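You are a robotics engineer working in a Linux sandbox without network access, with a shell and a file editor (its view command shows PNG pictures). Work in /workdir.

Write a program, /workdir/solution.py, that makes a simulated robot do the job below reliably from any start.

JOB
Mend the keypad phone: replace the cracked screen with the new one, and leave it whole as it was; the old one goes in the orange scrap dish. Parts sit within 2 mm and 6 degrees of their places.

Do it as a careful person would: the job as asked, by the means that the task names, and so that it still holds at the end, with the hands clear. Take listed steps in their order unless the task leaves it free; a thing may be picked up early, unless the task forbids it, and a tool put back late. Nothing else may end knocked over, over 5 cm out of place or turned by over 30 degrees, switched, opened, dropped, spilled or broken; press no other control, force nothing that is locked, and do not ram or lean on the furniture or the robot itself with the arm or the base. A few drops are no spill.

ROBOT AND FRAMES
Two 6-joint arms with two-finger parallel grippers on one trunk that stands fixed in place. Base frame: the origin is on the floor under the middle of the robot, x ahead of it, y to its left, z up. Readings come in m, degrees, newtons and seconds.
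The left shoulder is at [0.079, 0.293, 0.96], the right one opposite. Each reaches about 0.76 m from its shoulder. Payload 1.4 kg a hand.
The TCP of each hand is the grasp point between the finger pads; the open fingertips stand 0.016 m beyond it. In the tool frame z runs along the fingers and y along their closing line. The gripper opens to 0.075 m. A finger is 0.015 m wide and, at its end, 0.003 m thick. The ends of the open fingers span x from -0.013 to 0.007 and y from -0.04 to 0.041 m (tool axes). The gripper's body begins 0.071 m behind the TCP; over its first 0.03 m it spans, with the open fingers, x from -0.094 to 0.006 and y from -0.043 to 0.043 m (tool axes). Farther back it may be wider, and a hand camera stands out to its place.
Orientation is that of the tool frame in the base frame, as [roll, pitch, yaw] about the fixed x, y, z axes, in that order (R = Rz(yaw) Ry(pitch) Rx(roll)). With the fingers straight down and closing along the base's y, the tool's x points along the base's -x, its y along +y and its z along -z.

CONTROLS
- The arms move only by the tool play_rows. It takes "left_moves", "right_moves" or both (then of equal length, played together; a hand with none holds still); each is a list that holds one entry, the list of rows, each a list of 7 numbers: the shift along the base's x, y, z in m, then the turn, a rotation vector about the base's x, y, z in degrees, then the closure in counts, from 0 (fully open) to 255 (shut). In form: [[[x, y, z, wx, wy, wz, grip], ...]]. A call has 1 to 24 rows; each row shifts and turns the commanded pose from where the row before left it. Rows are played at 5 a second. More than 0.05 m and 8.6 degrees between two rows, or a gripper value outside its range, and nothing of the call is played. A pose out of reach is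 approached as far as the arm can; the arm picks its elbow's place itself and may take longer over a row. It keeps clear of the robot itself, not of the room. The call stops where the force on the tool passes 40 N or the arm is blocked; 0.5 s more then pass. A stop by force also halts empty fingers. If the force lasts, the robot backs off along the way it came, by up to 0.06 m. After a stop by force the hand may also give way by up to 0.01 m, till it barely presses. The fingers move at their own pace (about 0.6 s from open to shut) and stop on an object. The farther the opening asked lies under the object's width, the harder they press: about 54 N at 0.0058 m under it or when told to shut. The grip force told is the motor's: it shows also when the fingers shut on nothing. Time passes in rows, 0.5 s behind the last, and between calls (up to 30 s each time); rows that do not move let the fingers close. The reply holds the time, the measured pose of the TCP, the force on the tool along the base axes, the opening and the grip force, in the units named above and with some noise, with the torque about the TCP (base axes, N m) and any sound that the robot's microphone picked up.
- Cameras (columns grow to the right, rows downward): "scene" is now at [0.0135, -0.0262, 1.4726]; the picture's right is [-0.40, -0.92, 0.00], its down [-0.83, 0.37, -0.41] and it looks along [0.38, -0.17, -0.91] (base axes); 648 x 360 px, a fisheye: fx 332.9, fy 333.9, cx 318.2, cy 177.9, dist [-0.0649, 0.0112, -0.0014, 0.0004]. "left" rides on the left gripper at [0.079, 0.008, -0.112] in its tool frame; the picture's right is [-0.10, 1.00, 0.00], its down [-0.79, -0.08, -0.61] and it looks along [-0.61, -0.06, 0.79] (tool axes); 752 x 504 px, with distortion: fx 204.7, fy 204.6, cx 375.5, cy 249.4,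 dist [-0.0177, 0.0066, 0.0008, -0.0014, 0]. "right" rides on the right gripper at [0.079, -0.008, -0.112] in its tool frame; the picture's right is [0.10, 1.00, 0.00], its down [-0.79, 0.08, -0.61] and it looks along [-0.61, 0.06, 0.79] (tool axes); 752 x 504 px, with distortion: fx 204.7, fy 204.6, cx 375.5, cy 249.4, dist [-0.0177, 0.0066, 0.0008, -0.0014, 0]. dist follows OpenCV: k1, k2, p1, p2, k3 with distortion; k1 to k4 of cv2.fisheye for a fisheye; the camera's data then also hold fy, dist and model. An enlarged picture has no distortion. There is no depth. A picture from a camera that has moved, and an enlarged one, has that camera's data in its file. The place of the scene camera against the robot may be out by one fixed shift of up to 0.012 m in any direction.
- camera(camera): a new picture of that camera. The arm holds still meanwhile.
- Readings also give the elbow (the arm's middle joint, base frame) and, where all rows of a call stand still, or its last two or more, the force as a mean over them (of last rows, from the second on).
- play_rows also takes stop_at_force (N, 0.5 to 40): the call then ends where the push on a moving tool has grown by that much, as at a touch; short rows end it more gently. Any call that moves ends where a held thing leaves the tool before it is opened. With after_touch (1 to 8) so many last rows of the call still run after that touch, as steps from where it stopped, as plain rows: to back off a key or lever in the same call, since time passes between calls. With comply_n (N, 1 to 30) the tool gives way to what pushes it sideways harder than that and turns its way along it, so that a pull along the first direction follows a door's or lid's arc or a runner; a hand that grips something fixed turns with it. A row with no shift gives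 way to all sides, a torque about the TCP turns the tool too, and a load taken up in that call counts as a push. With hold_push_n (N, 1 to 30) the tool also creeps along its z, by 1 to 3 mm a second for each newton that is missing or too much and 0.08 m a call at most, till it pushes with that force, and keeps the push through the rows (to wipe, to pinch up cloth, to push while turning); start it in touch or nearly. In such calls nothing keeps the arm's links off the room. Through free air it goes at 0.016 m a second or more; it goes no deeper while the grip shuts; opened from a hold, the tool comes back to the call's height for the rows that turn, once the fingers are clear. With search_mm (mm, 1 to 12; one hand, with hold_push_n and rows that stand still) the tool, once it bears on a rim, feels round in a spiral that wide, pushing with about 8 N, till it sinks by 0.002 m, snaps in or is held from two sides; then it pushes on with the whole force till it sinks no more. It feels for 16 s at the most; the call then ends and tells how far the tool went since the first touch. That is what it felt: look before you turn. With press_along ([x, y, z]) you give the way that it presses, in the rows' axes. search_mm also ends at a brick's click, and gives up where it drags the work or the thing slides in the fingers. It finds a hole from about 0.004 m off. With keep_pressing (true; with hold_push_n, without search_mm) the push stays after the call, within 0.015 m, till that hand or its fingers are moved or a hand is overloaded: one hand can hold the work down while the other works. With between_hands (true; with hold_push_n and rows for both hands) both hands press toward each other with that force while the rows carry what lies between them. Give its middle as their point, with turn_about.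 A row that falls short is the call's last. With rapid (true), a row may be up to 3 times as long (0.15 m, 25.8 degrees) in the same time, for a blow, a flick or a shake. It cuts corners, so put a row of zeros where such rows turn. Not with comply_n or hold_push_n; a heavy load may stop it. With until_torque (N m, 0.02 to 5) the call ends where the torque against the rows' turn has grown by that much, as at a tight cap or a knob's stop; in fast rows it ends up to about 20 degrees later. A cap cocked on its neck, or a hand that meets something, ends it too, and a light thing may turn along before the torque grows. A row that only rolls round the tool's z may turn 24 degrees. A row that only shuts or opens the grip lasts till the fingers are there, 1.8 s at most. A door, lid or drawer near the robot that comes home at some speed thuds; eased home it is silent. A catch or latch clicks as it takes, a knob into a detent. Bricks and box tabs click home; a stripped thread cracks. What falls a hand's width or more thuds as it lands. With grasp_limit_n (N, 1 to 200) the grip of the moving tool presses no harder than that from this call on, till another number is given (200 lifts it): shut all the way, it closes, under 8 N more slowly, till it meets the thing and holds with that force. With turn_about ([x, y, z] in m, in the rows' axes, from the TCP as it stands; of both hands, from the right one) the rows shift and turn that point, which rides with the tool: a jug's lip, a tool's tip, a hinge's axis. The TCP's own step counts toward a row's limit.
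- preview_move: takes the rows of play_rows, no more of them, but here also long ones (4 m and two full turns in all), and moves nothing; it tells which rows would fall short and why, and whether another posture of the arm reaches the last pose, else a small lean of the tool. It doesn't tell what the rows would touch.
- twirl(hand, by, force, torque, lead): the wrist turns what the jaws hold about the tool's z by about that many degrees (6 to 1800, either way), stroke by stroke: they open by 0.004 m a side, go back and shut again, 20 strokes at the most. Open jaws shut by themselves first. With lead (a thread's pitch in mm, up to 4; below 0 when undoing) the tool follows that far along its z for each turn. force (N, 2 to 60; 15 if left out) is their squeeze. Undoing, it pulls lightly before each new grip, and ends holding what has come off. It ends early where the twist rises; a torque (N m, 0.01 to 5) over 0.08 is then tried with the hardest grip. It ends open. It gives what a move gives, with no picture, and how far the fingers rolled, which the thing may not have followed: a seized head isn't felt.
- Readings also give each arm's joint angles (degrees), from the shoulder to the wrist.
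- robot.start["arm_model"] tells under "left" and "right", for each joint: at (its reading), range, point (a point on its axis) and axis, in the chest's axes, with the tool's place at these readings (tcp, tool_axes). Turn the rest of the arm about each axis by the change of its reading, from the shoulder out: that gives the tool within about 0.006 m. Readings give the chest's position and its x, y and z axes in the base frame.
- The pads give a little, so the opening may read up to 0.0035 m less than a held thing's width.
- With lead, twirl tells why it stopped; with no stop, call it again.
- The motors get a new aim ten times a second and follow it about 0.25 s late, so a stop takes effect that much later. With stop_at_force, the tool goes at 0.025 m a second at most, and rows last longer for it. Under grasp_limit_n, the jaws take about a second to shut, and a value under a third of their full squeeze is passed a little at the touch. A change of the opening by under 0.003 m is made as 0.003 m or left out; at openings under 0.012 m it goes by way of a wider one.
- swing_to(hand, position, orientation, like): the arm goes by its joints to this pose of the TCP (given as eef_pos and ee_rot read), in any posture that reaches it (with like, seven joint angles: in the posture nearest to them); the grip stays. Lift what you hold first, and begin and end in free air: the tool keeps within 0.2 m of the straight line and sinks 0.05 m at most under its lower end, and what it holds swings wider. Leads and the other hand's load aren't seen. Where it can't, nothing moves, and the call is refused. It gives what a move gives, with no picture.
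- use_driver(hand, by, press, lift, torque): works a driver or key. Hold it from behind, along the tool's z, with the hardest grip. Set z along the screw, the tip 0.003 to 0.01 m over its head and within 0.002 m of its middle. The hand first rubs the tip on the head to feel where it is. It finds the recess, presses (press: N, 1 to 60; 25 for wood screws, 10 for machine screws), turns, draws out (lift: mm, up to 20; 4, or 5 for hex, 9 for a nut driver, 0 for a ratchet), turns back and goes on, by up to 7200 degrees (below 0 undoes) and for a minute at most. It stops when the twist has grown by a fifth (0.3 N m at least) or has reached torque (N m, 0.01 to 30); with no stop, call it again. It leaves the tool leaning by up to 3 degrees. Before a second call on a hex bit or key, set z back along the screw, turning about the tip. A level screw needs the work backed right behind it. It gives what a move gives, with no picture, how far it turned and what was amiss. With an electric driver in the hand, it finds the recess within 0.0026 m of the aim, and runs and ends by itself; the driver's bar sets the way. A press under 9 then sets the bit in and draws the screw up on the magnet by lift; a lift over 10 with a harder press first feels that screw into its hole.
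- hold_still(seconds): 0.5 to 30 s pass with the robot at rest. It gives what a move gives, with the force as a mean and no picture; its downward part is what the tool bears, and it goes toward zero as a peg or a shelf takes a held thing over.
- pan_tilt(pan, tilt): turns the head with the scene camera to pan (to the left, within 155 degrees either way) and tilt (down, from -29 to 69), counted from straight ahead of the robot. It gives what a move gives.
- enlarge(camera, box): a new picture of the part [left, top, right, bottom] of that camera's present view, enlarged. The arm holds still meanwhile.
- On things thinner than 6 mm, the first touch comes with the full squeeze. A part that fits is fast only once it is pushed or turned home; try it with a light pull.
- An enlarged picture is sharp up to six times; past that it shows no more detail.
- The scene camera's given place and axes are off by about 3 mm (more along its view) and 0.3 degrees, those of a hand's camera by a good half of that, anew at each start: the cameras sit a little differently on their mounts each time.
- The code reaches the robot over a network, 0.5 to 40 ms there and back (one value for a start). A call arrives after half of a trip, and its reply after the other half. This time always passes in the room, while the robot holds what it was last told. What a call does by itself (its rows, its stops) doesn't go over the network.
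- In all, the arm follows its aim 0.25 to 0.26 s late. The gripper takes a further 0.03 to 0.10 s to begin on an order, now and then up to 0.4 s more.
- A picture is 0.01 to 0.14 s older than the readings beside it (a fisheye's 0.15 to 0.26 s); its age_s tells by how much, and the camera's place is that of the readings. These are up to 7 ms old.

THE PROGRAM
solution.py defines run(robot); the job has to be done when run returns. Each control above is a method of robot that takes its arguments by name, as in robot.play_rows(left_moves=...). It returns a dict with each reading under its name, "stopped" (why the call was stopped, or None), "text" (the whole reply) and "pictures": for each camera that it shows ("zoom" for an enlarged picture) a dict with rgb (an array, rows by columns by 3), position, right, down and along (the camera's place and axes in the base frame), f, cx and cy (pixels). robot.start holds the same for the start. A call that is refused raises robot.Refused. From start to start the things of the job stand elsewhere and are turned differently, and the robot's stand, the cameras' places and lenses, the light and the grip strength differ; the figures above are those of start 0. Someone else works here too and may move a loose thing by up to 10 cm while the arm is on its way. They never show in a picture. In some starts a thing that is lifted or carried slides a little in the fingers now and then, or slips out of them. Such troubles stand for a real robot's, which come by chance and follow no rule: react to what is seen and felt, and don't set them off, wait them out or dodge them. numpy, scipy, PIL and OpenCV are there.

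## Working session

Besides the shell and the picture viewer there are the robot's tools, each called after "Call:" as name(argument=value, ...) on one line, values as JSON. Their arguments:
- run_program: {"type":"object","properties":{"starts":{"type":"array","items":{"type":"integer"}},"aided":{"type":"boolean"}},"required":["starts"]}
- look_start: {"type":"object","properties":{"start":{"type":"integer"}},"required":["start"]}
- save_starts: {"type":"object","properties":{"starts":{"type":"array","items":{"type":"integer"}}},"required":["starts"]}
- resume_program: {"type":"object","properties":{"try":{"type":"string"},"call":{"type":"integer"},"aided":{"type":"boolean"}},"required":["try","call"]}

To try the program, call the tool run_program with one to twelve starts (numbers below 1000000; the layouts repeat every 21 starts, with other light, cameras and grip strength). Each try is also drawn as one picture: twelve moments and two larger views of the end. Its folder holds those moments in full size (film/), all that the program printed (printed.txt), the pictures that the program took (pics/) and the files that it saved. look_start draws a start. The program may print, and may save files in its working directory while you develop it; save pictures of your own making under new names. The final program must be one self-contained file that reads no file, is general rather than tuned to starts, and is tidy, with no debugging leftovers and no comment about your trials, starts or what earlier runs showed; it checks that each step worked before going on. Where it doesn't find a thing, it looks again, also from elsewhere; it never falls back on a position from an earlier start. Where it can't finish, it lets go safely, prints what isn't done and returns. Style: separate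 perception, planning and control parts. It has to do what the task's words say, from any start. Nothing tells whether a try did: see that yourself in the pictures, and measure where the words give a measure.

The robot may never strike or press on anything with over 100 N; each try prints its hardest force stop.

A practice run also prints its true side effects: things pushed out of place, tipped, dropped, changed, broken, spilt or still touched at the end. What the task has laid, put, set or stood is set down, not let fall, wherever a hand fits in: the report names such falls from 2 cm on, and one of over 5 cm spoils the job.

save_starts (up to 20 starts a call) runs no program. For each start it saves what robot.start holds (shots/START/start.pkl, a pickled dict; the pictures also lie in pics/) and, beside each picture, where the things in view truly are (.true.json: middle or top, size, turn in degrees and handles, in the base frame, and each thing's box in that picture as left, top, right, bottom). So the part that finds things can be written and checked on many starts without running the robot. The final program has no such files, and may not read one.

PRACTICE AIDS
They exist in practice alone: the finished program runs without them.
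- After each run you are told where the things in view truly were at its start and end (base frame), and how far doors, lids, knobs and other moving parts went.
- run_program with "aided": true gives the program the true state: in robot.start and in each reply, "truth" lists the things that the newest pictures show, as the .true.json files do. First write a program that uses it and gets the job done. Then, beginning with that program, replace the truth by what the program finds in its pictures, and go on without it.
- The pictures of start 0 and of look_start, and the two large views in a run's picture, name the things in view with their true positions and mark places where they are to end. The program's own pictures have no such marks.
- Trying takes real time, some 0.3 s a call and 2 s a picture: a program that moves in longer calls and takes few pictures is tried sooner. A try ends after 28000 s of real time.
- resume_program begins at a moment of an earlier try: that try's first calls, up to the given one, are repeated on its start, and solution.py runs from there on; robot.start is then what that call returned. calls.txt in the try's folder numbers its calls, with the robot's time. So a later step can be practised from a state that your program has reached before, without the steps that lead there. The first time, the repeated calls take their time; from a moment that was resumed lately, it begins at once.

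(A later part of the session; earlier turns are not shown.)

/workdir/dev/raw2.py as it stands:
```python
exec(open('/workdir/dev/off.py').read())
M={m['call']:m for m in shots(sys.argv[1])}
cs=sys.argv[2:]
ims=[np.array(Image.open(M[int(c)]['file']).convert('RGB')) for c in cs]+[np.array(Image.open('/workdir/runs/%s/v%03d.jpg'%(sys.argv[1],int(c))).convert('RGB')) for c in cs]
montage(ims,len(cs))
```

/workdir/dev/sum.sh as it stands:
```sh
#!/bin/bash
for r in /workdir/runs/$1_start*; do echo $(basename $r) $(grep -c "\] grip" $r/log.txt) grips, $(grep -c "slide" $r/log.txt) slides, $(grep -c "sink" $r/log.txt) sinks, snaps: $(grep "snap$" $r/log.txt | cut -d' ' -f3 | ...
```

```bash
cd /workdir; dev/sum.sh 054; sed -n '/put in the new/,$p' runs/054_start43/log.txt | cut -c1-170 | head -30; sed -n '/press the cover/,$p' runs/054_start31/log.txt | cut -c1-130;  ls runs/054_start43/v1*; python3 dev/raw2.py 054_start43 106 111 115 117
```

```text
054_start29 8 grips, 1 slides, 3 sinks, snaps: 17 17 presses 2 [211] cpu 15.09
054_start30 7 grips, 2 slides, 2 sinks, snaps: 14 17 presses 2 [240] cpu 23.85
054_start31 9 grips, 1 slides, 10 sinks, snaps: 14 17 presses 4 [342] cpu 33.58
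054_start33 6 grips, 1 slides, 2 sinks, snaps: 14 17 presses 2 [200] cpu 15.26
054_start34 8 grips, 2 slides, 2 sinks, snaps: 14 17 presses 2 [220] cpu 17.69
054_start35 7 grips, 2 slides, 3 sinks, snaps: 14 14 presses 2 [195] cpu 30.62
054_start38 10 grips, 1 slides, 4 sinks, snaps: 14 14 presses 2 [276] cpu 24.72
054_start39 9 grips, 1 slides, 2 sinks, snaps: 14 17 presses 2 [243] cpu 22.86
054_start41 10 grips, 1 slides, 3 sinks, snaps: 14 20 presses 2 [244] cpu 20.28
054_start42 6 grips, 3 slides, 3 sinks, snaps: 14 17 presses 2 [216] cpu 18.83
054_start43 4 grips, 0 slides, 0 sinks, snaps: presses 0 [178] cpu 29.17
054_start44 6 grips, 1 slides, 5 sinks, snaps: 17 14 presses 2 [237] cpu 17.5
[92] == put in the new screen None
[104] grip new screen 33.1 1.89 2.11 0.97
[108] Trouble: stopped in row 9 (left hand): the held thing left the tool; the commanded pose is now the measured one.
[119] == put in the new screen None
[124] Trouble: the new screen is not where it was expected.
[132] == put in the new screen None
[137] Trouble: the new screen is not where it was expected.
[145] == put in the new screen None
[150] Trouble: the new screen is not where it was expected.
[158] == put in the new screen None
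[163] Trouble: the new screen is not where it was expected.
[171] == put in the new screen None
[176] Trouble: the new screen is not where it was expected.
[178] Not done: put in the new screen; press the frame back on; press the cover back on.
[178] cpu 29.17
[234] == press the cover back on None
[239] Trouble: the cover is not where it was expected.
[243] == press the cover back on None
[256] grip cover 46.9 2.53 3.62 0.91
[263]   seen [-0.59  1.9  -0.25  0.19  0.26  0.01] [ -4.48   2.44 -29.28] 0.94
[266]   seen [ 0.22  0.12 -1.18  0.04  0.55  0.02] [ -4.42   2.47 -29.32] 0.92
[267] sink
[268]   seen [ 1.54 -0.71  5.56 -0.02  0.5   0.08] [ -4.46   2.51 -29.33] 0.94
[269] sink
[270]   seen [ 1.69 -0.57  5.49  0.03  0.54  0.06] [ -4.47   2.51 -29.36] 0.94
[274]   seen [ 0.32 -0.33 -0.16 -0.04  0.01 -0.12] [ -4.41   2.47 -29.36] 0.94
[275] sink
[276]   seen [ 1.58 -2.41  6.23 -0.38  0.05 -0.28] [ -4.35   2.44 -29.38] 0.92
[277] sink
[278]   seen [ 2.12 -2.13  6.33 -0.35 -0.08 -0.1 ] [ -4.39   2.45 -29.47] 0.93
[282]   seen [ 1.93 -2.48  0.83 -0.29 -0.08 -0.23] [ -4.46   2.47 -29.44] 0.95
[287]   seen [-0.34 -0.04  0.11  0.53  0.66  0.08] [ -4.42   2.45 -29.44] 0.93
[288] sink
[289]   seen [ 0.83 -0.56  5.    0.5   0.59  0.07] [ -4.42   2.47 -29.48] 0.94
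[290] sink
[291]   seen [ 0.71 -0.54  4.73  0.45  0.66  0.06] [ -4.44   2.44 -29.51] 0.94
[300] touch cover [-0.25 -0.42  0.67  0.02  0.23 -0.22]
[304] Trouble: the cover did not go into its place.
[306] == press the cover back on 486.1
[316] grip cover 46.7 3.26 3.36 0.91
[323]   seen [ 0.89 -1.22  3.66 -0.2  -0.25 -0.15] [ -4.14   3.29 -28.01] 0.94
[326]   seen [ 0.32  0.78 -1.76  0.47 -0.07 -0.11] [ -4.11   3.3  -28.05] 0.94
[328]   seen [ 0.27 -0.19 -0.58 -0.   -0.23 -0.15] [ -4.07   3.24 -28.04] 0.93
[329] sink
[330]   seen [ 0.17 -0.32  0.74  0.02  0.04 -0.17] [ -4.26   3.34 -28.01] 0.96
[331] press 0.7 [ 0.06 -0.28  0.5   0.09  0.15 -0.12] 
[332] press 4 [-0.01  0.02  0.31  0.03 -0.01 -0.1 ] 
[333] press 10 [-0.56  0.7  -0.91  0.06  0.07 -0.01] 
[334] press 14 [-0.73  1.57 -1.36  0.27  0.08  0.04] 
[335] press 17 [-1.01  2.18 -2.9   0.46  0.17  0.05] snap
[340] seated cover 0.97 [-0.18 -0.02  0.07  0.08  0.09 -0.07]
[342] The phone is mended.
[342] cpu 33.58
runs/054_start43/v100.jpg
runs/054_start43/v104.jpg
runs/054_start43/v106.jpg
runs/054_start43/v112.jpg
runs/054_start43/v116.jpg
runs/054_start43/v119.jpg
runs/054_start43/v121.jpg
runs/054_start43/v124.jpg
runs/054_start43/v128.jpg
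runs/054_start43/v132.jpg
runs/054_start43/v134.jpg
runs/054_start43/v137.jpg
runs/054_start43/v141.jpg
runs/054_start43/v145.jpg
runs/054_start43/v147.jpg
runs/054_start43/v150.jpg
runs/054_start43/v154.jpg
runs/054_start43/v158.jpg
runs/054_start43/v160.jpg
runs/054_start43/v163.jpg
runs/054_start43/v167.jpg
runs/054_start43/v171.jpg
runs/054_start43/v173.jpg
runs/054_start43/v176.jpgTraceback (most recent call last):
  File "/workdir/dev/raw2.py", line 4, in <module>
    ims=[np.array(Image.open(M[int(c)]['file']).convert('RGB')) for c in cs]+[np.array(Image.open('/workdir/runs/%s/v%03d.jpg'%(sys.argv[1],int(c))).convert('RGB')) for c in cs]
                             ~^^^^^^^^
KeyError: 111
```

```bash
cd /workdir; python3 dev/raw2.py 054_start43 112 116 119 124
```

```text
(no output)
```

View /tmp/m.png

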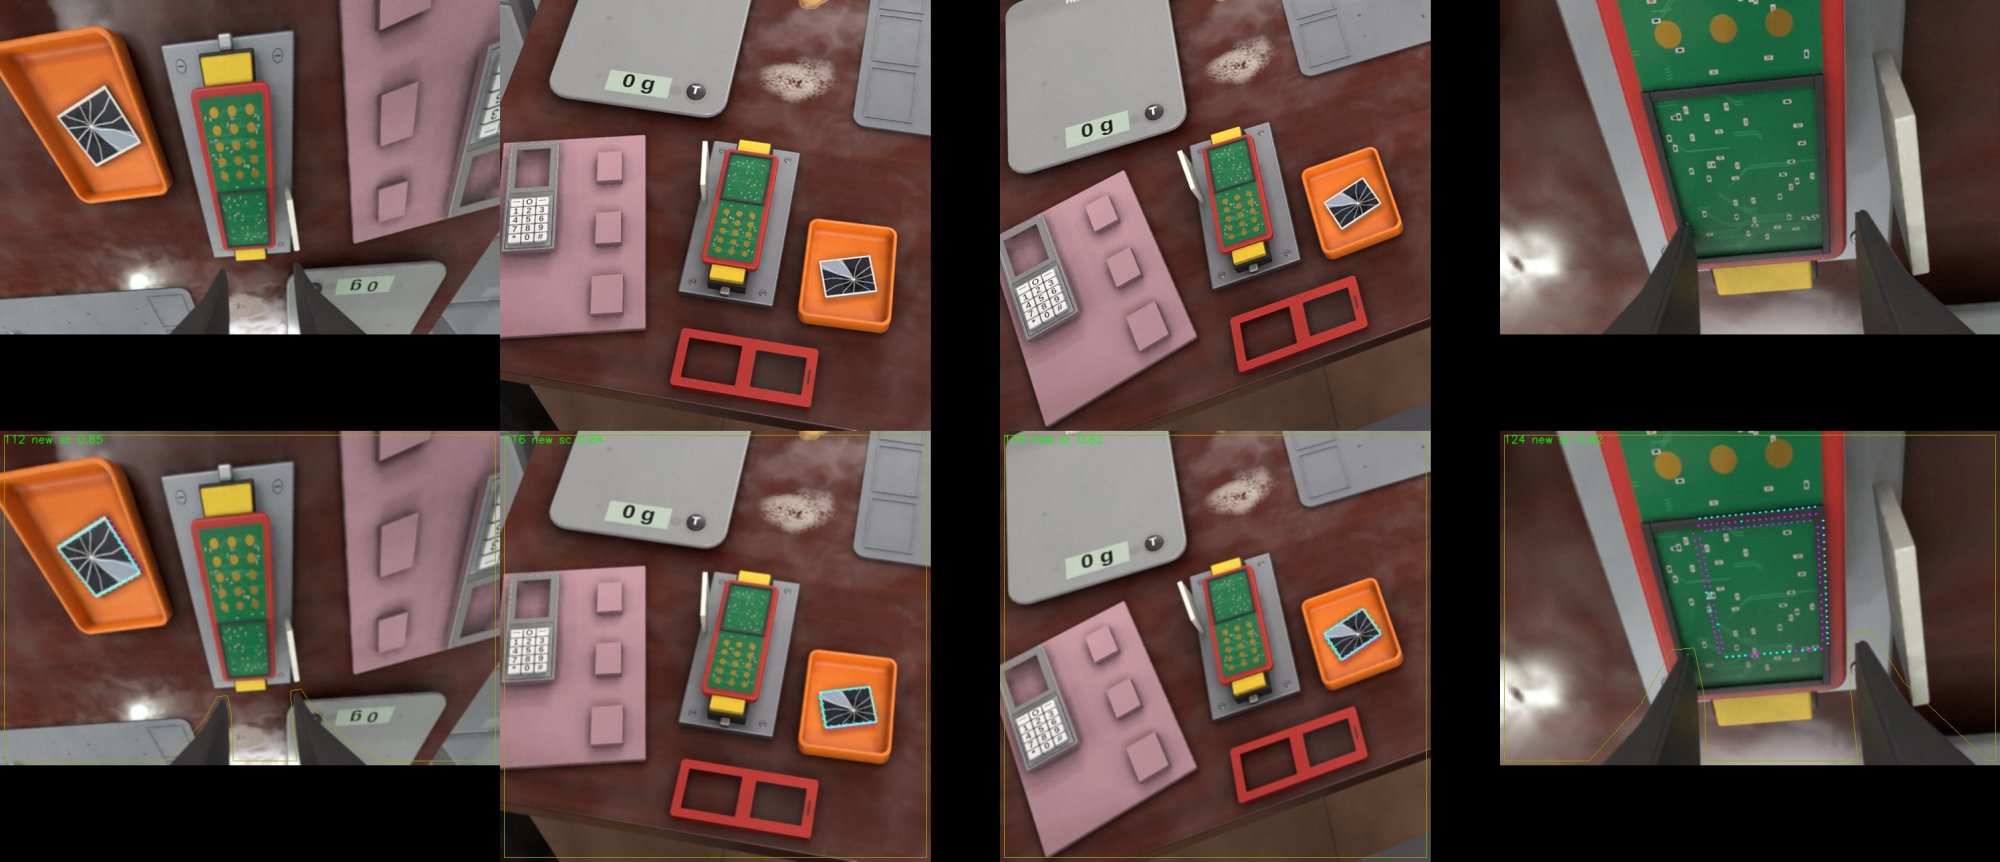

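Call:
run_program(starts=[45,46,47,48,49,50,51,52,53,54,55,56])

```text
start 45: the program ran to its end; ended at 291 s after 199 calls; force stops 0; side effects: none; picture: runs/055_start45/film.png
truly, at the start (base frame, m): new screen middle [0.504, 0.27, 0.766], turned -89.0 degrees; keypad middle [0.438, 0.15, 0.786], turned -90.0 degrees; front cover middle [0.465, 0.15, 0.784], turned -90.0 degrees; cracked screen middle [0.492, 0.15, 0.783], turned -90.0 degrees; orange scrap dish top [0.458, 0.046, 0.754], turned -86.0 degrees; scrap dish middle [0.458, 0.046, 0.76], turned -86.0 degrees; screen rest middle [0.445, 0.303, 0.757], turned -89.0 degrees; kitchen scale tare button middle [0.584, 0.215, 0.769], slid to -0.0 (shut 0.0, open 0.002)
truly, at the end (base frame, m): new screen middle [0.492, 0.15, 0.783], turned -90.0 degrees; keypad middle [0.438, 0.15, 0.786], turned -90.0 degrees; screen frame middle [0.465, 0.15, 0.783], turned -90.0 degrees; front cover middle [0.465, 0.15, 0.784], turned -90.0 degrees; cracked screen middle [0.458, 0.046, 0.756], turned -101.0 degrees; orange scrap dish top [0.458, 0.046, 0.754], turned -86.0 degrees; screen rest middle [0.445, 0.303, 0.757], turned -89.0 degrees; kitchen scale tare button middle [0.584, 0.215, 0.769], slid to -0.0 (shut 0.0, open 0.002)
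truly, parts that move: kitchen scale tare button slides from 0 (shut) to 2 (open) mm: -0 at the start, -0 to -0 on the way, -0 at the end
[199] The phone is mended.

start 46: the program ran to its end; ended at 336 s after 220 calls; force stops 0; side effects: none; picture: runs/055_start46/film.png
truly, at the start (base frame, m): new screen middle [0.55, 0.28, 0.766], turned -89.0 degrees; keypad middle [0.488, 0.15, 0.786], turned -90.0 degrees; front cover middle [0.515, 0.15, 0.784], turned -90.0 degrees; cracked screen middle [0.542, 0.15, 0.783], turned -90.0 degrees; orange scrap dish top [0.544, 0.027, 0.754], turned -61.0 degrees; screen rest middle [0.491, 0.313, 0.757], turned -89.0 degrees; scrap dish middle [0.544, 0.027, 0.76], turned -61.0 degrees; kitchen scale tare button middle [0.634, 0.215, 0.769], slid to -0.0 (shut 0.0, open 0.002)
truly, at the end (base frame, m): new screen middle [0.542, 0.15, 0.783], turned -90.0 degrees; keypad middle [0.488, 0.15, 0.786], turned -90.0 degrees; screen frame middle [0.515, 0.15, 0.783], turned -90.0 degrees; front cover middle [0.515, 0.15, 0.784], turned -90.0 degrees; cracked screen middle [0.544, 0.026, 0.756], turned -136.0 degrees; orange scrap dish top [0.544, 0.027, 0.754], turned -61.0 degrees; screen rest middle [0.491, 0.313, 0.757], turned -89.0 degrees
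truly, parts that move: kitchen scale tare button slides from 0 (shut) to 2 (open) mm: -0 at the start, -0 to -0 on the way, -0 at the end
[220] The phone is mended.

start 47: the program ran to its end; ended at 359 s after 237 calls; force stops 0; side effects: none; picture: runs/055_start47/film.png
truly, at the start (base frame, m): new screen middle [0.521, 0.183, 0.766], turned -91.0 degrees; keypad middle [0.488, 0.05, 0.786], turned -90.0 degrees; front cover middle [0.515, 0.05, 0.784], turned -90.0 degrees; cracked screen middle [0.542, 0.05, 0.783], turned -90.0 degrees; orange scrap dish top [0.466, -0.103, 0.754], turned -69.0 degrees; scrap dish middle [0.466, -0.103, 0.76], turned -69.0 degrees; screen rest middle [0.464, 0.218, 0.757], turned -91.0 degrees; kitchen scale tare button middle [0.634, 0.115, 0.769], slid to -0.0 (shut 0.0, open 0.002)
truly, at the end (base frame, m): new screen middle [0.542, 0.05, 0.783], turned -90.0 degrees; keypad middle [0.489, 0.05, 0.786], turned -90.0 degrees; screen frame middle [0.515, 0.05, 0.783], turned -90.0 degrees; front cover middle [0.515, 0.05, 0.784], turned -90.0 degrees; cracked screen middle [0.467, -0.104, 0.756], turned -144.0 degrees; orange scrap dish top [0.467, -0.103, 0.754], turned -69.0 degrees; screen rest middle [0.464, 0.218, 0.757], turned -91.0 degrees; scrap dish middle [0.467, -0.103, 0.76], turned -69.0 degrees
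truly, parts that move: kitchen scale tare button slides from 0 (shut) to 2 (open) mm: -0 at the start, -0 to -0 on the way, -0 at the end; tweezer leg turns from 0 (shut) to 3 (open) degrees: -0 at the start, -0 to -0 on the way, -0 at the end
[237] The phone is mended.

start 48: the program ran to its end; ended at 281 s after 191 calls; force stops 0; side effects: none; picture: runs/055_start48/film.png
truly, at the start (base frame, m): new screen middle [0.524, 0.233, 0.766], turned -95.0 degrees; keypad middle [0.488, 0.15, 0.786], turned -90.0 degrees; front cover middle [0.515, 0.15, 0.784], turned -90.0 degrees; cracked screen middle [0.542, 0.15, 0.783], turned -90.0 degrees; orange scrap dish top [0.496, -0.05, 0.754], turned -54.0 degrees; screen rest middle [0.469, 0.272, 0.757], turned -95.0 degrees; scrap dish middle [0.496, -0.05, 0.76], turned -54.0 degrees; kitchen scale tare button middle [0.634, 0.215, 0.769], slid to -0.0 (shut 0.0, open 0.002)
truly, at the end (base frame, m): new screen middle [0.542, 0.15, 0.783], turned -90.0 degrees; keypad middle [0.488, 0.15, 0.786], turned -90.0 degrees; screen frame middle [0.515, 0.15, 0.783], turned -90.0 degrees; front cover middle [0.515, 0.15, 0.784], turned -90.0 degrees; cracked screen middle [0.496, -0.051, 0.756], turned -129.0 degrees; orange scrap dish top [0.496, -0.051, 0.754], turned -54.0 degrees; screen rest middle [0.469, 0.272, 0.757], turned -95.0 degrees; scrap dish middle [0.496, -0.051, 0.76], turned -54.0 degrees
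truly, parts that move: kitchen scale tare button slides from 0 (shut) to 2 (open) mm: -0 at the start, -0 to -0 on the way, -0 at the end; tweezer leg turns from 0 (shut) to 3 (open) degrees: -0 at the start, -0 to -0 on the way, -0 at the end
[191] The phone is mended.

start 49: the program ran to its end; ended at 325 s after 208 calls; force stops 0; side effects: none; picture: runs/055_start49/film.png
truly, at the start (base frame, m): new screen middle [0.576, 0.24, 0.766], turned -103.0 degrees; keypad middle [0.538, 0.15, 0.786], turned -90.0 degrees; front cover middle [0.565, 0.15, 0.784], turned -90.0 degrees; cracked screen middle [0.592, 0.15, 0.783], turned -90.0 degrees; orange scrap dish top [0.467, 0.035, 0.754], turned -87.0 degrees; scrap dish middle [0.467, 0.035, 0.76], turned -87.0 degrees; screen rest middle [0.527, 0.286, 0.757], turned -103.0 degrees; kitchen scale tare button middle [0.684, 0.215, 0.769], slid to -0.0 (shut 0.0, open 0.002)
truly, at the end (base frame, m): new screen middle [0.592, 0.15, 0.783], turned -90.0 degrees; keypad middle [0.538, 0.15, 0.786], turned -90.0 degrees; screen frame middle [0.565, 0.15, 0.783], turned -90.0 degrees; front cover middle [0.565, 0.15, 0.784], turned -90.0 degrees; cracked screen middle [0.465, 0.037, 0.756], turned -102.0 degrees; orange scrap dish top [0.467, 0.035, 0.754], turned -87.0 degrees; screen rest middle [0.527, 0.286, 0.757], turned -103.0 degrees
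truly, parts that move: kitchen scale tare button slides from 0 (shut) to 2 (open) mm: -0 at the start, -0 to -0 on the way, -0 at the end; tweezer leg turns from 0 (shut) to 3 (open) degrees: -0 at the start, -0 to -0 on the way, -0 at the end
[208] The phone is mended.

start 50: the program ran to its end; ended at 306 s after 207 calls; force stops 0; side effects: none; picture: runs/055_start50/film.png
truly, at the start (base frame, m): new screen middle [0.439, 0.196, 0.766], turned -99.0 degrees; keypad middle [0.388, 0.1, 0.786], turned -90.0 degrees; front cover middle [0.415, 0.1, 0.784], turned -90.0 degrees; cracked screen middle [0.442, 0.1, 0.783], turned -90.0 degrees; orange scrap dish top [0.34, -0.001, 0.754], turned -105.0 degrees; screen rest middle [0.387, 0.239, 0.757], turned -99.0 degrees; scrap dish middle [0.34, -0.001, 0.76], turned -105.0 degrees; kitchen scale tare button middle [0.534, 0.165, 0.769], slid to -0.0 (shut 0.0, open 0.002); kitchen scale middle [0.62, 0.22, 0.759], turned -90.0 degrees
truly, at the end (base frame, m): new screen middle [0.442, 0.1, 0.783], turned -90.0 degrees; keypad middle [0.388, 0.1, 0.786], turned -90.0 degrees; screen frame middle [0.415, 0.1, 0.783], turned -90.0 degrees; front cover middle [0.415, 0.1, 0.784], turned -90.0 degrees; cracked screen middle [0.34, -0.001, 0.756], turned -120.0 degrees; orange scrap dish top [0.34, -0.001, 0.754], turned -105.0 degrees; screen rest middle [0.387, 0.239, 0.757], turned -99.0 degrees; kitchen scale tare button middle [0.534, 0.165, 0.769], slid to -0.0 (shut 0.0, open 0.002); scrap dish middle [0.34, -0.001, 0.76], turned -105.0 degrees
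truly, parts that move: kitchen scale tare button slides from 0 (shut) to 2 (open) mm: -0 at the start, -0 to -0 on the way, -0 at the end; tweezer leg turns from 0 (shut) to 3 (open) degrees: -0 at the start, -0 to -0 on the way, -0 at the end
[207] The phone is mended.

start 51: the program ran to its end; ended at 616 s after 383 calls; force stops 0; side effects: none; picture: runs/055_start51/film.png
truly, at the start (base frame, m): new screen middle [0.553, 0.159, 0.766], turned -92.0 degrees; keypad middle [0.488, 0.05, 0.786], turned -90.0 degrees; front cover middle [0.515, 0.05, 0.784], turned -90.0 degrees; cracked screen middle [0.542, 0.05, 0.783], turned -90.0 degrees; orange scrap dish top [0.56, -0.084, 0.754], turned -87.0 degrees; screen rest middle [0.496, 0.195, 0.757], turned -92.0 degrees; scrap dish middle [0.56, -0.084, 0.76], turned -87.0 degrees; kitchen scale tare button middle [0.634, 0.115, 0.769], slid to -0.0 (shut 0.0, open 0.002); kitchen scale middle [0.72, 0.17, 0.759], turned -90.0 degrees
truly, at the end (base frame, m): new screen middle [0.542, 0.05, 0.783], turned -90.0 degrees; keypad middle [0.498, 0.099, 0.759], turned 91.0 degrees; screen frame middle [0.515, 0.05, 0.783], turned -90.0 degrees; front cover middle [0.515, 0.05, 0.784], turned -90.0 degrees; cracked screen middle [0.562, -0.083, 0.756], turned -72.0 degrees; orange scrap dish top [0.56, -0.084, 0.754], turned -87.0 degrees; screen rest middle [0.496, 0.195, 0.757], turned -92.0 degrees
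truly, parts that move: kitchen scale tare button slides from 0 (shut) to 2 (open) mm: -0 at the start, -0 to -0 on the way, -0 at the end; tweezer leg turns from 0 (shut) to 3 (open) degrees: -0 at the start, -0 to -0 on the way, -0 at the end
[96] Trouble: the cracked screen is not where it was expected.
[309] Trouble: the cover did not go into its place.
[334] Trouble: the cover is not where it was expected.
[383] The phone is mended.

start 52: the program ran to its end; ended at 387 s after 256 calls; force stops 0; side effects: none; picture: runs/055_start52/film.png
truly, at the start (base frame, m): new screen middle [0.481, 0.078, 0.766], turned -99.0 degrees; keypad middle [0.438, 0.0, 0.786], turned -90.0 degrees; front cover middle [0.465, 0.0, 0.784], turned -90.0 degrees; cracked screen middle [0.492, 0.0, 0.783], turned -90.0 degrees; orange scrap dish top [0.502, -0.107, 0.754], turned -118.0 degrees; screen rest middle [0.429, 0.12, 0.757], turned -99.0 degrees; scrap dish middle [0.502, -0.107, 0.76], turned -118.0 degrees; kitchen scale tare button middle [0.584, 0.065, 0.769], slid to -0.0 (shut 0.0, open 0.002)
truly, at the end (base frame, m): new screen middle [0.492, 0.0, 0.783], turned -90.0 degrees; keypad middle [0.438, 0.0, 0.786], turned -90.0 degrees; screen frame middle [0.465, 0.0, 0.783], turned -90.0 degrees; front cover middle [0.465, 0.0, 0.784], turned -90.0 degrees; cracked screen middle [0.502, -0.108, 0.756], turned -43.0 degrees; orange scrap dish top [0.502, -0.107, 0.754], turned -118.0 degrees; screen rest middle [0.429, 0.12, 0.757], turned -99.0 degrees; scrap dish middle [0.502, -0.107, 0.76], turned -118.0 degrees
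truly, parts that move: kitchen scale tare button slides from 0 (shut) to 2 (open) mm: -0 at the start, -0 to -0 on the way, -0 at the end; tweezer leg turns from 0 (shut) to 3 (open) degrees: -0 at the start, -0 to -0 on the way, -0 at the end
[256] The phone is mended.

start 53: the program ran to its end; ended at 347 s after 226 calls; force stops 0; side effects: none; picture: runs/055_start53/film.png
truly, at the start (base frame, m): new screen middle [0.537, 0.162, 0.766], turned -79.0 degrees; keypad middle [0.488, 0.05, 0.786], turned -90.0 degrees; front cover middle [0.515, 0.05, 0.784], turned -90.0 degrees; cracked screen middle [0.542, 0.05, 0.783], turned -90.0 degrees; orange scrap dish top [0.494, -0.161, 0.754], turned -83.0 degrees; scrap dish middle [0.494, -0.161, 0.76], turned -83.0 degrees; screen rest middle [0.474, 0.183, 0.757], turned -79.0 degrees; kitchen scale tare button middle [0.634, 0.115, 0.769], slid to -0.0 (shut 0.0, open 0.002)
truly, at the end (base frame, m): new screen middle [0.542, 0.05, 0.783], turned -90.0 degrees; keypad middle [0.488, 0.05, 0.786], turned -90.0 degrees; screen frame middle [0.515, 0.05, 0.783], turned -90.0 degrees; front cover middle [0.515, 0.05, 0.784], turned -90.0 degrees; cracked screen middle [0.496, -0.162, 0.756], turned -68.0 degrees; orange scrap dish top [0.494, -0.161, 0.754], turned -83.0 degrees; scrap dish middle [0.494, -0.161, 0.76], turned -83.0 degrees; screen rest middle [0.474, 0.183, 0.757], turned -79.0 degrees
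truly, parts that move: kitchen scale tare button slides from 0 (shut) to 2 (open) mm: -0 at the start, -0 to -0 on the way, -0 at the end
[226] The phone is mended.

start 54: the program ran to its end; ended at 363 s after 248 calls; force stops 0; side effects: none; picture: runs/055_start54/film.png
truly, at the start (base frame, m): new screen middle [0.427, 0.209, 0.766], turned -99.0 degrees; keypad middle [0.388, 0.1, 0.786], turned -90.0 degrees; front cover middle [0.415, 0.1, 0.784], turned -90.0 degrees; cracked screen middle [0.442, 0.1, 0.783], turned -90.0 degrees; orange scrap dish top [0.34, -0.03, 0.754], turned -91.0 degrees; scrap dish middle [0.34, -0.03, 0.76], turned -91.0 degrees; screen rest middle [0.375, 0.252, 0.757], turned -99.0 degrees; kitchen scale tare button middle [0.534, 0.165, 0.769], slid to -0.0 (shut 0.0, open 0.002); kitchen scale middle [0.62, 0.22, 0.759], turned -90.0 degrees
truly, at the end (base frame, m): new screen middle [0.442, 0.1, 0.783], turned -90.0 degrees; keypad middle [0.388, 0.1, 0.786], turned -90.0 degrees; screen frame middle [0.415, 0.1, 0.783], turned -90.0 degrees; front cover middle [0.415, 0.1, 0.784], turned -90.0 degrees; cracked screen middle [0.341, -0.029, 0.756], turned -106.0 degrees; orange scrap dish top [0.34, -0.03, 0.754], turned -91.0 degrees; screen rest middle [0.375, 0.252, 0.757], turned -99.0 degrees; scrap dish middle [0.34, -0.03, 0.76], turned -91.0 degrees; kitchen scale tare button middle [0.534, 0.165, 0.769], slid to -0.0 (shut 0.0, open 0.002)
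truly, parts that move: kitchen scale tare button slides from 0 (shut) to 2 (open) mm: -0 at the start, -0 to -0 on the way, -0 at the end; tweezer leg turns from 0 (shut) to 3 (open) degrees: -0 at the start, -0 to -0 on the way, -0 at the end
[83] Trouble: stopped in row 7 (left hand): the held thing left the tool; the commanded pose is now the measured one.
[248] The phone is mended.

start 55: the program ran to its end; ended at 315 s after 215 calls; force stops 0; side effects: none; picture: runs/055_start55/film.png
truly, at the start (base frame, m): new screen middle [0.534, 0.181, 0.766], turned -91.0 degrees; keypad middle [0.488, 0.1, 0.786], turned -90.0 degrees; front cover middle [0.515, 0.1, 0.784], turned -90.0 degrees; cracked screen middle [0.542, 0.1, 0.783], turned -90.0 degrees; orange scrap dish top [0.517, -0.034, 0.754], turned -76.0 degrees; screen rest middle [0.477, 0.216, 0.757], turned -91.0 degrees; scrap dish middle [0.517, -0.034, 0.76], turned -76.0 degrees; kitchen scale tare button middle [0.634, 0.165, 0.769], slid to -0.0 (shut 0.0, open 0.002)
truly, at the end (base frame, m): new screen middle [0.542, 0.1, 0.783], turned -90.0 degrees; keypad middle [0.488, 0.1, 0.786], turned -90.0 degrees; screen frame middle [0.515, 0.1, 0.783], turned -90.0 degrees; front cover middle [0.515, 0.1, 0.784], turned -90.0 degrees; cracked screen middle [0.518, -0.035, 0.756], turned -151.0 degrees; orange scrap dish top [0.518, -0.034, 0.754], turned -76.0 degrees; screen rest middle [0.477, 0.216, 0.757], turned -91.0 degrees
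truly, parts that move: kitchen scale tare button slides from 0 (shut) to 2 (open) mm: -0 at the start, -0 to -0 on the way, -0 at the end; tweezer leg turns from 0 (shut) to 3 (open) degrees: -0 at the start, -0 to -0 on the way, -0 at the end
[215] The phone is mended.

start 56: the program ran to its end; ended at 306 s after 195 calls; force stops 0; side effects: none; picture: runs/055_start56/film.png
truly, at the start (base frame, m): new screen middle [0.507, 0.153, 0.766], turned -88.0 degrees; keypad middle [0.438, 0.05, 0.786], turned -90.0 degrees; front cover middle [0.465, 0.05, 0.784], turned -90.0 degrees; cracked screen middle [0.492, 0.05, 0.783], turned -90.0 degrees; orange scrap dish top [0.402, -0.087, 0.754], turned -97.0 degrees; screen rest middle [0.448, 0.184, 0.757], turned -88.0 degrees; scrap dish middle [0.402, -0.087, 0.76], turned -97.0 degrees; kitchen scale tare button middle [0.584, 0.115, 0.769], slid to -0.0 (shut 0.0, open 0.002); kitchen scale middle [0.67, 0.17, 0.759], turned -90.0 degrees
truly, at the end (base frame, m): new screen middle [0.492, 0.05, 0.783], turned -90.0 degrees; keypad middle [0.438, 0.05, 0.786], turned -90.0 degrees; screen frame middle [0.465, 0.05, 0.783], turned -90.0 degrees; front cover middle [0.465, 0.05, 0.784], turned -90.0 degrees; cracked screen middle [0.401, -0.086, 0.756], turned -112.0 degrees; orange scrap dish top [0.402, -0.088, 0.754], turned -97.0 degrees; screen rest middle [0.448, 0.184, 0.757], turned -88.0 degrees; scrap dish middle [0.402, -0.088, 0.76], turned -97.0 degrees
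truly, parts that move: kitchen scale tare button slides from 0 (shut) to 2 (open) mm: -0 at the start, -0 to -0 on the way, -0 at the end; tweezer leg turns from 0 (shut) to 3 (open) degrees: -0 at the start, -0 to -0 on the way, -0 at the end
[195] The phone is mended.
```

Call:
run_program(starts=[57,58,59,60,61,62,63,64,65,66,67,68])

```text
start 57: the program ran to its end; ended at 350 s after 227 calls; force stops 0; side effects: none; picture: runs/056_start57/film.png
truly, at the start (base frame, m): new screen middle [0.493, 0.119, 0.766], turned -95.0 degrees; keypad middle [0.438, 0.0, 0.786], turned -90.0 degrees; front cover middle [0.465, 0.0, 0.784], turned -90.0 degrees; cracked screen middle [0.492, 0.0, 0.783], turned -90.0 degrees; orange scrap dish top [0.458, -0.178, 0.754], turned -81.0 degrees; scrap dish middle [0.458, -0.178, 0.76], turned -81.0 degrees; screen rest middle [0.438, 0.158, 0.757], turned -95.0 degrees; kitchen scale tare button middle [0.584, 0.065, 0.769], slid to -0.0 (shut 0.0, open 0.002)
truly, at the end (base frame, m): new screen middle [0.492, 0.0, 0.783], turned -90.0 degrees; keypad middle [0.438, 0.0, 0.786], turned -90.0 degrees; screen frame middle [0.465, 0.0, 0.783], turned -90.0 degrees; front cover middle [0.465, 0.0, 0.784], turned -90.0 degrees; cracked screen middle [0.458, -0.178, 0.756], turned -66.0 degrees; orange scrap dish top [0.458, -0.178, 0.754], turned -81.0 degrees; scrap dish middle [0.458, -0.178, 0.76], turned -81.0 degrees; screen rest middle [0.438, 0.158, 0.757], turned -95.0 degrees
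truly, parts that move: kitchen scale tare button slides from 0 (shut) to 2 (open) mm: -0 at the start, -0 to -0 on the way, -0 at the end; tweezer leg turns from 0 (shut) to 3 (open) degrees: -0 at the start, -0 to -0 on the way, -0 at the end
[227] The phone is mended.

start 58: the program ran to its end; ended at 386 s after 253 calls; force stops 0; side effects: none; picture: runs/056_start58/film.png
truly, at the start (base frame, m): new screen middle [0.544, 0.16, 0.766], turned -95.0 degrees; keypad middle [0.488, 0.05, 0.786], turned -90.0 degrees; front cover middle [0.515, 0.05, 0.784], turned -90.0 degrees; cracked screen middle [0.542, 0.05, 0.783], turned -90.0 degrees; orange scrap dish top [0.46, -0.089, 0.754], turned -55.0 degrees; screen rest middle [0.489, 0.199, 0.757], turned -95.0 degrees; scrap dish middle [0.46, -0.089, 0.76], turned -55.0 degrees; kitchen scale tare button middle [0.634, 0.115, 0.769], slid to -0.0 (shut 0.0, open 0.002)
truly, at the end (base frame, m): new screen middle [0.542, 0.05, 0.783], turned -90.0 degrees; keypad middle [0.488, 0.05, 0.786], turned -90.0 degrees; screen frame middle [0.515, 0.05, 0.783], turned -90.0 degrees; front cover middle [0.515, 0.05, 0.784], turned -90.0 degrees; cracked screen middle [0.46, -0.09, 0.756], turned -130.0 degrees; orange scrap dish top [0.46, -0.089, 0.754], turned -55.0 degrees; screen rest middle [0.489, 0.199, 0.757], turned -95.0 degrees; scrap dish middle [0.46, -0.089, 0.76], turned -55.0 degrees
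truly, parts that move: kitchen scale tare button slides from 0 (shut) to 2 (open) mm: -0 at the start, -0 to -0 on the way, -0 at the end; tweezer leg turns from 0 (shut) to 3 (open) degrees: -0 at the start, -0 to -0 on the way, -0 at the end
[253] The phone is mended.

start 59: the program ran to its end; ended at 381 s after 253 calls; force stops 0; side effects: none; picture: runs/056_start59/film.png
truly, at the start (base frame, m): new screen middle [0.488, 0.124, 0.766], turned -84.0 degrees; keypad middle [0.438, 0.0, 0.786], turned -90.0 degrees; front cover middle [0.465, 0.0, 0.784], turned -90.0 degrees; cracked screen middle [0.492, 0.0, 0.783], turned -90.0 degrees; orange scrap dish top [0.449, -0.219, 0.754], turned -72.0 degrees; screen rest middle [0.427, 0.152, 0.757], turned -84.0 degrees; scrap dish middle [0.449, -0.219, 0.76], turned -72.0 degrees; kitchen scale tare button middle [0.584, 0.065, 0.769], slid to -0.0 (shut 0.0, open 0.002); kitchen scale middle [0.67, 0.12, 0.759], turned -90.0 degrees
truly, at the end (base frame, m): new screen middle [0.492, 0.0, 0.783], turned -90.0 degrees; keypad middle [0.438, 0.0, 0.786], turned -89.0 degrees; screen frame middle [0.465, 0.0, 0.783], turned -90.0 degrees; front cover middle [0.465, 0.0, 0.784], turned -90.0 degrees; cracked screen middle [0.448, -0.22, 0.756], turned -72.0 degrees; orange scrap dish top [0.449, -0.219, 0.754], turned -72.0 degrees; scrap dish middle [0.449, -0.219, 0.76], turned -72.0 degrees; screen rest middle [0.427, 0.152, 0.757], turned -84.0 degrees
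truly, parts that move: kitchen scale tare button slides from 0 (shut) to 2 (open) mm: -0 at the start, -0 to -0 on the way, -0 at the end; tweezer leg turns from 0 (shut) to 3 (open) degrees: -0 at the start, -0 to -0 on the way, -0 at the end
[253] The phone is mended.

start 60: the program ran to its end; ended at 385 s after 253 calls; force stops 0; side effects: none; picture: runs/056_start60/film.png
truly, at the start (base frame, m): new screen middle [0.55, 0.228, 0.766], turned -83.0 degrees; keypad middle [0.488, 0.1, 0.786], turned -90.0 degrees; front cover middle [0.515, 0.1, 0.784], turned -90.0 degrees; cracked screen middle [0.542, 0.1, 0.783], turned -90.0 degrees; orange scrap dish top [0.56, -0.055, 0.754], turned -85.0 degrees; screen rest middle [0.488, 0.254, 0.757], turned -83.0 degrees; scrap dish middle [0.56, -0.055, 0.76], turned -85.0 degrees; kitchen scale tare button middle [0.634, 0.165, 0.769], slid to -0.0 (shut 0.0, open 0.002)
truly, at the end (base frame, m): new screen middle [0.542, 0.1, 0.783], turned -90.0 degrees; keypad middle [0.488, 0.1, 0.786], turned -90.0 degrees; screen frame middle [0.515, 0.1, 0.783], turned -90.0 degrees; front cover middle [0.515, 0.1, 0.784], turned -90.0 degrees; cracked screen middle [0.559, -0.057, 0.756], turned -69.0 degrees; orange scrap dish top [0.56, -0.055, 0.754], turned -85.0 degrees; screen rest middle [0.488, 0.254, 0.757], turned -83.0 degrees
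truly, parts that move: kitchen scale tare button slides from 0 (shut) to 2 (open) mm: -0 at the start, -0 to -0 on the way, -0 at the end
[253] The phone is mended.

start 61: the program ran to its end; ended at 366 s after 233 calls; force stops 0; side effects: none; picture: runs/056_start61/film.png
truly, at the start (base frame, m): new screen middle [0.435, 0.05, 0.766], turned -93.0 degrees; keypad middle [0.388, -0.05, 0.786], turned -90.0 degrees; front cover middle [0.415, -0.05, 0.784], turned -90.0 degrees; cracked screen middle [0.442, -0.05, 0.783], turned -90.0 degrees; orange scrap dish top [0.435, -0.234, 0.754], turned -71.0 degrees; screen rest middle [0.379, 0.087, 0.757], turned -93.0 degrees; scrap dish middle [0.435, -0.234, 0.76], turned -71.0 degrees; kitchen scale tare button middle [0.534, 0.015, 0.769], slid to -0.0 (shut 0.0, open 0.002); kitchen scale middle [0.62, 0.07, 0.759], turned -90.0 degrees
truly, at the end (base frame, m): new screen middle [0.442, -0.05, 0.783], turned -90.0 degrees; keypad middle [0.388, -0.05, 0.786], turned -90.0 degrees; screen frame middle [0.415, -0.05, 0.783], turned -90.0 degrees; front cover middle [0.415, -0.05, 0.784], turned -90.0 degrees; cracked screen middle [0.435, -0.235, 0.756], turned -87.0 degrees; orange scrap dish top [0.435, -0.234, 0.754], turned -71.0 degrees; scrap dish middle [0.435, -0.234, 0.76], turned -71.0 degrees; screen rest middle [0.379, 0.087, 0.757], turned -93.0 degrees
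truly, parts that move: kitchen scale tare button slides from 0 (shut) to 2 (open) mm: -0 at the start, -0 to -0 on the way, -0 at the end; tweezer leg turns from 0 (shut) to 3 (open) degrees: -0 at the start, -0 to -0 on the way, -0 at the end
[233] The phone is mended.

start 62: the program ran to its end; ended at 337 s after 226 calls; force stops 0; side effects: none; picture: runs/056_start62/film.png
truly, at the start (base frame, m): new screen middle [0.442, 0.085, 0.766], turned -96.0 degrees; keypad middle [0.388, 0.0, 0.786], turned -90.0 degrees; front cover middle [0.415, 0.0, 0.784], turned -90.0 degrees; cracked screen middle [0.442, 0.0, 0.783], turned -90.0 degrees; orange scrap dish top [0.431, -0.174, 0.754], turned -99.0 degrees; screen rest middle [0.387, 0.124, 0.757], turned -96.0 degrees; scrap dish middle [0.431, -0.174, 0.76], turned -99.0 degrees; kitchen scale tare button middle [0.534, 0.065, 0.769], slid to -0.0 (shut 0.0, open 0.002); kitchen scale middle [0.62, 0.12, 0.759], turned -90.0 degrees; precision screwdriver middle [0.641, -0.317, 0.758], turned -57.0 degrees
truly, at the end (base frame, m): new screen middle [0.442, 0.0, 0.783], turned -90.0 degrees; keypad middle [0.388, 0.0, 0.786], turned -90.0 degrees; screen frame middle [0.415, 0.0, 0.783], turned -90.0 degrees; front cover middle [0.415, 0.0, 0.784], turned -90.0 degrees; cracked screen middle [0.43, -0.174, 0.756], turned -84.0 degrees; orange scrap dish top [0.431, -0.174, 0.754], turned -99.0 degrees; scrap dish middle [0.431, -0.174, 0.76], turned -99.0 degrees; screen rest middle [0.387, 0.124, 0.757], turned -96.0 degrees
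truly, parts that move: kitchen scale tare button slides from 0 (shut) to 2 (open) mm: -0 at the start, -0 to -0 on the way, -0 at the end; tweezer leg turns from 0 (shut) to 3 (open) degrees: -0 at the start, -0 to -0 on the way, -0 at the end
[226] The phone is mended.

start 63: the program ran to its end; ended at 298 s after 199 calls; force stops 0; side effects: none; picture: runs/056_start63/film.png
truly, at the start (base frame, m): new screen middle [0.539, 0.177, 0.766], turned -92.0 degrees; keypad middle [0.488, 0.1, 0.786], turned -90.0 degrees; front cover middle [0.515, 0.1, 0.784], turned -90.0 degrees; cracked screen middle [0.542, 0.1, 0.783], turned -90.0 degrees; orange scrap dish top [0.515, -0.026, 0.754], turned -92.0 degrees; scrap dish middle [0.515, -0.026, 0.76], turned -92.0 degrees; screen rest middle [0.483, 0.213, 0.757], turned -92.0 degrees; kitchen scale tare button middle [0.634, 0.165, 0.769], slid to -0.0 (shut 0.0, open 0.002)
truly, at the end (base frame, m): new screen middle [0.542, 0.1, 0.783], turned -90.0 degrees; keypad middle [0.489, 0.1, 0.786], turned -90.0 degrees; screen frame middle [0.515, 0.1, 0.783], turned -90.0 degrees; front cover middle [0.515, 0.1, 0.784], turned -90.0 degrees; cracked screen middle [0.514, -0.025, 0.756], turned -108.0 degrees; orange scrap dish top [0.515, -0.026, 0.754], turned -92.0 degrees; screen rest middle [0.483, 0.213, 0.757], turned -92.0 degrees
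truly, parts that move: kitchen scale tare button slides from 0 (shut) to 2 (open) mm: -0 at the start, -0 to -0 on the way, -0 at the end; tweezer leg turns from 0 (shut) to 3 (open) degrees: -0 at the start, -0 to -0 on the way, -0 at the end
[199] The phone is mended.

start 64: the program ran to its end; ended at 276 s after 186 calls; force stops 0; side effects: none; picture: runs/056_start64/film.png
truly, at the start (base frame, m): new screen middle [0.445, 0.225, 0.766], turned -76.0 degrees; keypad middle [0.388, 0.1, 0.786], turned -90.0 degrees; front cover middle [0.415, 0.1, 0.784], turned -90.0 degrees; cracked screen middle [0.442, 0.1, 0.783], turned -90.0 degrees; orange scrap dish top [0.376, 0.002, 0.754], turned -88.0 degrees; scrap dish middle [0.376, 0.002, 0.76], turned -88.0 degrees; screen rest middle [0.38, 0.244, 0.757], turned -76.0 degrees; kitchen scale tare button middle [0.534, 0.165, 0.769], slid to -0.0 (shut 0.0, open 0.002); kitchen scale middle [0.62, 0.22, 0.759], turned -90.0 degrees
truly, at the end (base frame, m): new screen middle [0.442, 0.1, 0.783], turned -90.0 degrees; keypad middle [0.388, 0.1, 0.786], turned -90.0 degrees; screen frame middle [0.415, 0.1, 0.783], turned -90.0 degrees; front cover middle [0.415, 0.1, 0.784], turned -90.0 degrees; cracked screen middle [0.376, 0.003, 0.756], turned -163.0 degrees; orange scrap dish top [0.376, 0.002, 0.754], turned -88.0 degrees; screen rest middle [0.38, 0.244, 0.757], turned -76.0 degrees; kitchen scale tare button middle [0.534, 0.165, 0.769], slid to -0.0 (shut 0.0, open 0.002); scrap dish middle [0.376, 0.002, 0.76], turned -88.0 degrees
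truly, parts that move: kitchen scale tare button slides from 0 (shut) to 2 (open) mm: -0 at the start, -0 to -0 on the way, -0 at the end; tweezer leg turns from 0 (shut) to 3 (open) degrees: -0 at the start, -0 to -0 on the way, -0 at the end
[186] The phone is mended.

start 65: the program ran to its end; ended at 266 s after 184 calls; force stops 0; side effects: none; picture: runs/056_start65/film.png
truly, at the start (base frame, m): new screen middle [0.446, 0.132, 0.766], turned -86.0 degrees; keypad middle [0.388, 0.0, 0.786], turned -90.0 degrees; front cover middle [0.415, 0.0, 0.784], turned -90.0 degrees; cracked screen middle [0.442, 0.0, 0.783], turned -90.0 degrees; orange scrap dish top [0.334, -0.184, 0.754], turned -124.0 degrees; scrap dish middle [0.334, -0.184, 0.76], turned -124.0 degrees; screen rest middle [0.386, 0.162, 0.757], turned -86.0 degrees; kitchen scale tare button middle [0.534, 0.065, 0.769], slid to -0.0 (shut 0.0, open 0.002); kitchen scale middle [0.62, 0.12, 0.759], turned -90.0 degrees
truly, at the end (base frame, m): new screen middle [0.442, 0.0, 0.783], turned -90.0 degrees; keypad middle [0.388, 0.0, 0.786], turned -90.0 degrees; screen frame middle [0.415, 0.0, 0.783], turned -90.0 degrees; front cover middle [0.465, -0.144, 0.754], turned -90.0 degrees; cracked screen middle [0.335, -0.184, 0.756], turned -140.0 degrees; orange scrap dish top [0.334, -0.185, 0.754], turned -124.0 degrees; scrap dish middle [0.334, -0.185, 0.76], turned -124.0 degrees; screen rest middle [0.386, 0.162, 0.757], turned -86.0 degrees
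truly, parts that move: kitchen scale tare button slides from 0 (shut) to 2 (open) mm: -0 at the start, -0 to -0 on the way, -0 at the end; tweezer leg turns from 0 (shut) to 3 (open) degrees: -0 at the start, -0 to -0 on the way, -0 at the end
[170] Trouble: the cover is not where it was expected.
[175] Trouble: out of reach.
[177] Trouble: out of reach.
[179] Trouble: out of reach.
[181] Trouble: out of reach.
[183] Trouble: out of reach.
[184] Not done: press the cover back on.

start 66: the program ran to its end; ended at 329 s after 225 calls; force stops 0; side effects: none; picture: runs/056_start66/film.png
truly, at the start (base frame, m): new screen middle [0.504, 0.27, 0.766], turned -89.0 degrees; keypad middle [0.438, 0.15, 0.786], turned -90.0 degrees; front cover middle [0.465, 0.15, 0.784], turned -90.0 degrees; cracked screen middle [0.492, 0.15, 0.783], turned -90.0 degrees; orange scrap dish top [0.458, 0.046, 0.754], turned -86.0 degrees; screen rest middle [0.445, 0.303, 0.757], turned -89.0 degrees; scrap dish middle [0.458, 0.046, 0.76], turned -86.0 degrees; kitchen scale tare button middle [0.584, 0.215, 0.769], slid to -0.0 (shut 0.0, open 0.002); kitchen scale middle [0.67, 0.27, 0.759], turned -90.0 degrees
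truly, at the end (base frame, m): new screen middle [0.492, 0.15, 0.783], turned -90.0 degrees; keypad middle [0.438, 0.15, 0.786], turned -90.0 degrees; screen frame middle [0.465, 0.15, 0.783], turned -90.0 degrees; front cover middle [0.465, 0.15, 0.784], turned -90.0 degrees; cracked screen middle [0.46, 0.046, 0.756], turned -101.0 degrees; orange scrap dish top [0.458, 0.046, 0.754], turned -86.0 degrees; screen rest middle [0.445, 0.303, 0.757], turned -89.0 degrees; kitchen scale tare button middle [0.584, 0.215, 0.769], slid to -0.0 (shut 0.0, open 0.002)
truly, parts that move: kitchen scale tare button slides from 0 (shut) to 2 (open) mm: -0 at the start, -0 to -0 on the way, -0 at the end; tweezer leg turns from 0 (shut) to 3 (open) degrees: -0 at the start, -0 to -0 on the way, -0 at the end
[225] The phone is mended.

start 67: the program ran to its end; ended at 302 s after 199 calls; force stops 0; side effects: none; picture: runs/056_start67/film.png
truly, at the start (base frame, m): new screen middle [0.55, 0.28, 0.766], turned -89.0 degrees; keypad middle [0.488, 0.15, 0.786], turned -90.0 degrees; front cover middle [0.515, 0.15, 0.784], turned -90.0 degrees; cracked screen middle [0.542, 0.15, 0.783], turned -90.0 degrees; orange scrap dish top [0.544, 0.027, 0.754], turned -61.0 degrees; screen rest middle [0.491, 0.313, 0.757], turned -89.0 degrees; scrap dish middle [0.544, 0.027, 0.76], turned -61.0 degrees; kitchen scale tare button middle [0.634, 0.215, 0.769], slid to -0.0 (shut 0.0, open 0.002)
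truly, at the end (base frame, m): new screen middle [0.542, 0.15, 0.783], turned -90.0 degrees; keypad middle [0.488, 0.15, 0.786], turned -90.0 degrees; screen frame middle [0.515, 0.15, 0.783], turned -90.0 degrees; front cover middle [0.515, 0.15, 0.784], turned -90.0 degrees; cracked screen middle [0.545, 0.026, 0.756], turned -136.0 degrees; orange scrap dish top [0.544, 0.027, 0.754], turned -61.0 degrees; screen rest middle [0.491, 0.313, 0.757], turned -89.0 degrees
truly, parts that move: kitchen scale tare button slides from 0 (shut) to 2 (open) mm: -0 at the start, -0 to -0 on the way, -0 at the end
[199] The phone is mended.

start 68: the program ran to its end; ended at 350 s after 226 calls; force stops 0; side effects: none; picture: runs/056_start68/film.png
truly, at the start (base frame, m): new screen middle [0.521, 0.183, 0.766], turned -91.0 degrees; keypad middle [0.488, 0.05, 0.786], turned -90.0 degrees; front cover middle [0.515, 0.05, 0.784], turned -90.0 degrees; cracked screen middle [0.542, 0.05, 0.783], turned -90.0 degrees; orange scrap dish top [0.466, -0.103, 0.754], turned -69.0 degrees; scrap dish middle [0.466, -0.103, 0.76], turned -69.0 degrees; screen rest middle [0.464, 0.218, 0.757], turned -91.0 degrees; kitchen scale tare button middle [0.634, 0.115, 0.769], slid to -0.0 (shut 0.0, open 0.002)
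truly, at the end (base frame, m): new screen middle [0.542, 0.05, 0.783], turned -90.0 degrees; keypad middle [0.488, 0.05, 0.786], turned -90.0 degrees; screen frame middle [0.515, 0.05, 0.783], turned -90.0 degrees; front cover middle [0.515, 0.05, 0.784], turned -90.0 degrees; cracked screen middle [0.467, -0.105, 0.756], turned -143.0 degrees; orange scrap dish top [0.467, -0.103, 0.754], turned -69.0 degrees; screen rest middle [0.464, 0.218, 0.757], turned -91.0 degrees; scrap dish middle [0.467, -0.103, 0.76], turned -69.0 degrees
truly, parts that move: kitchen scale tare button slides from 0 (shut) to 2 (open) mm: -0 at the start, -0 to -0 on the way, -0 at the end
[226] The phone is mended.
```

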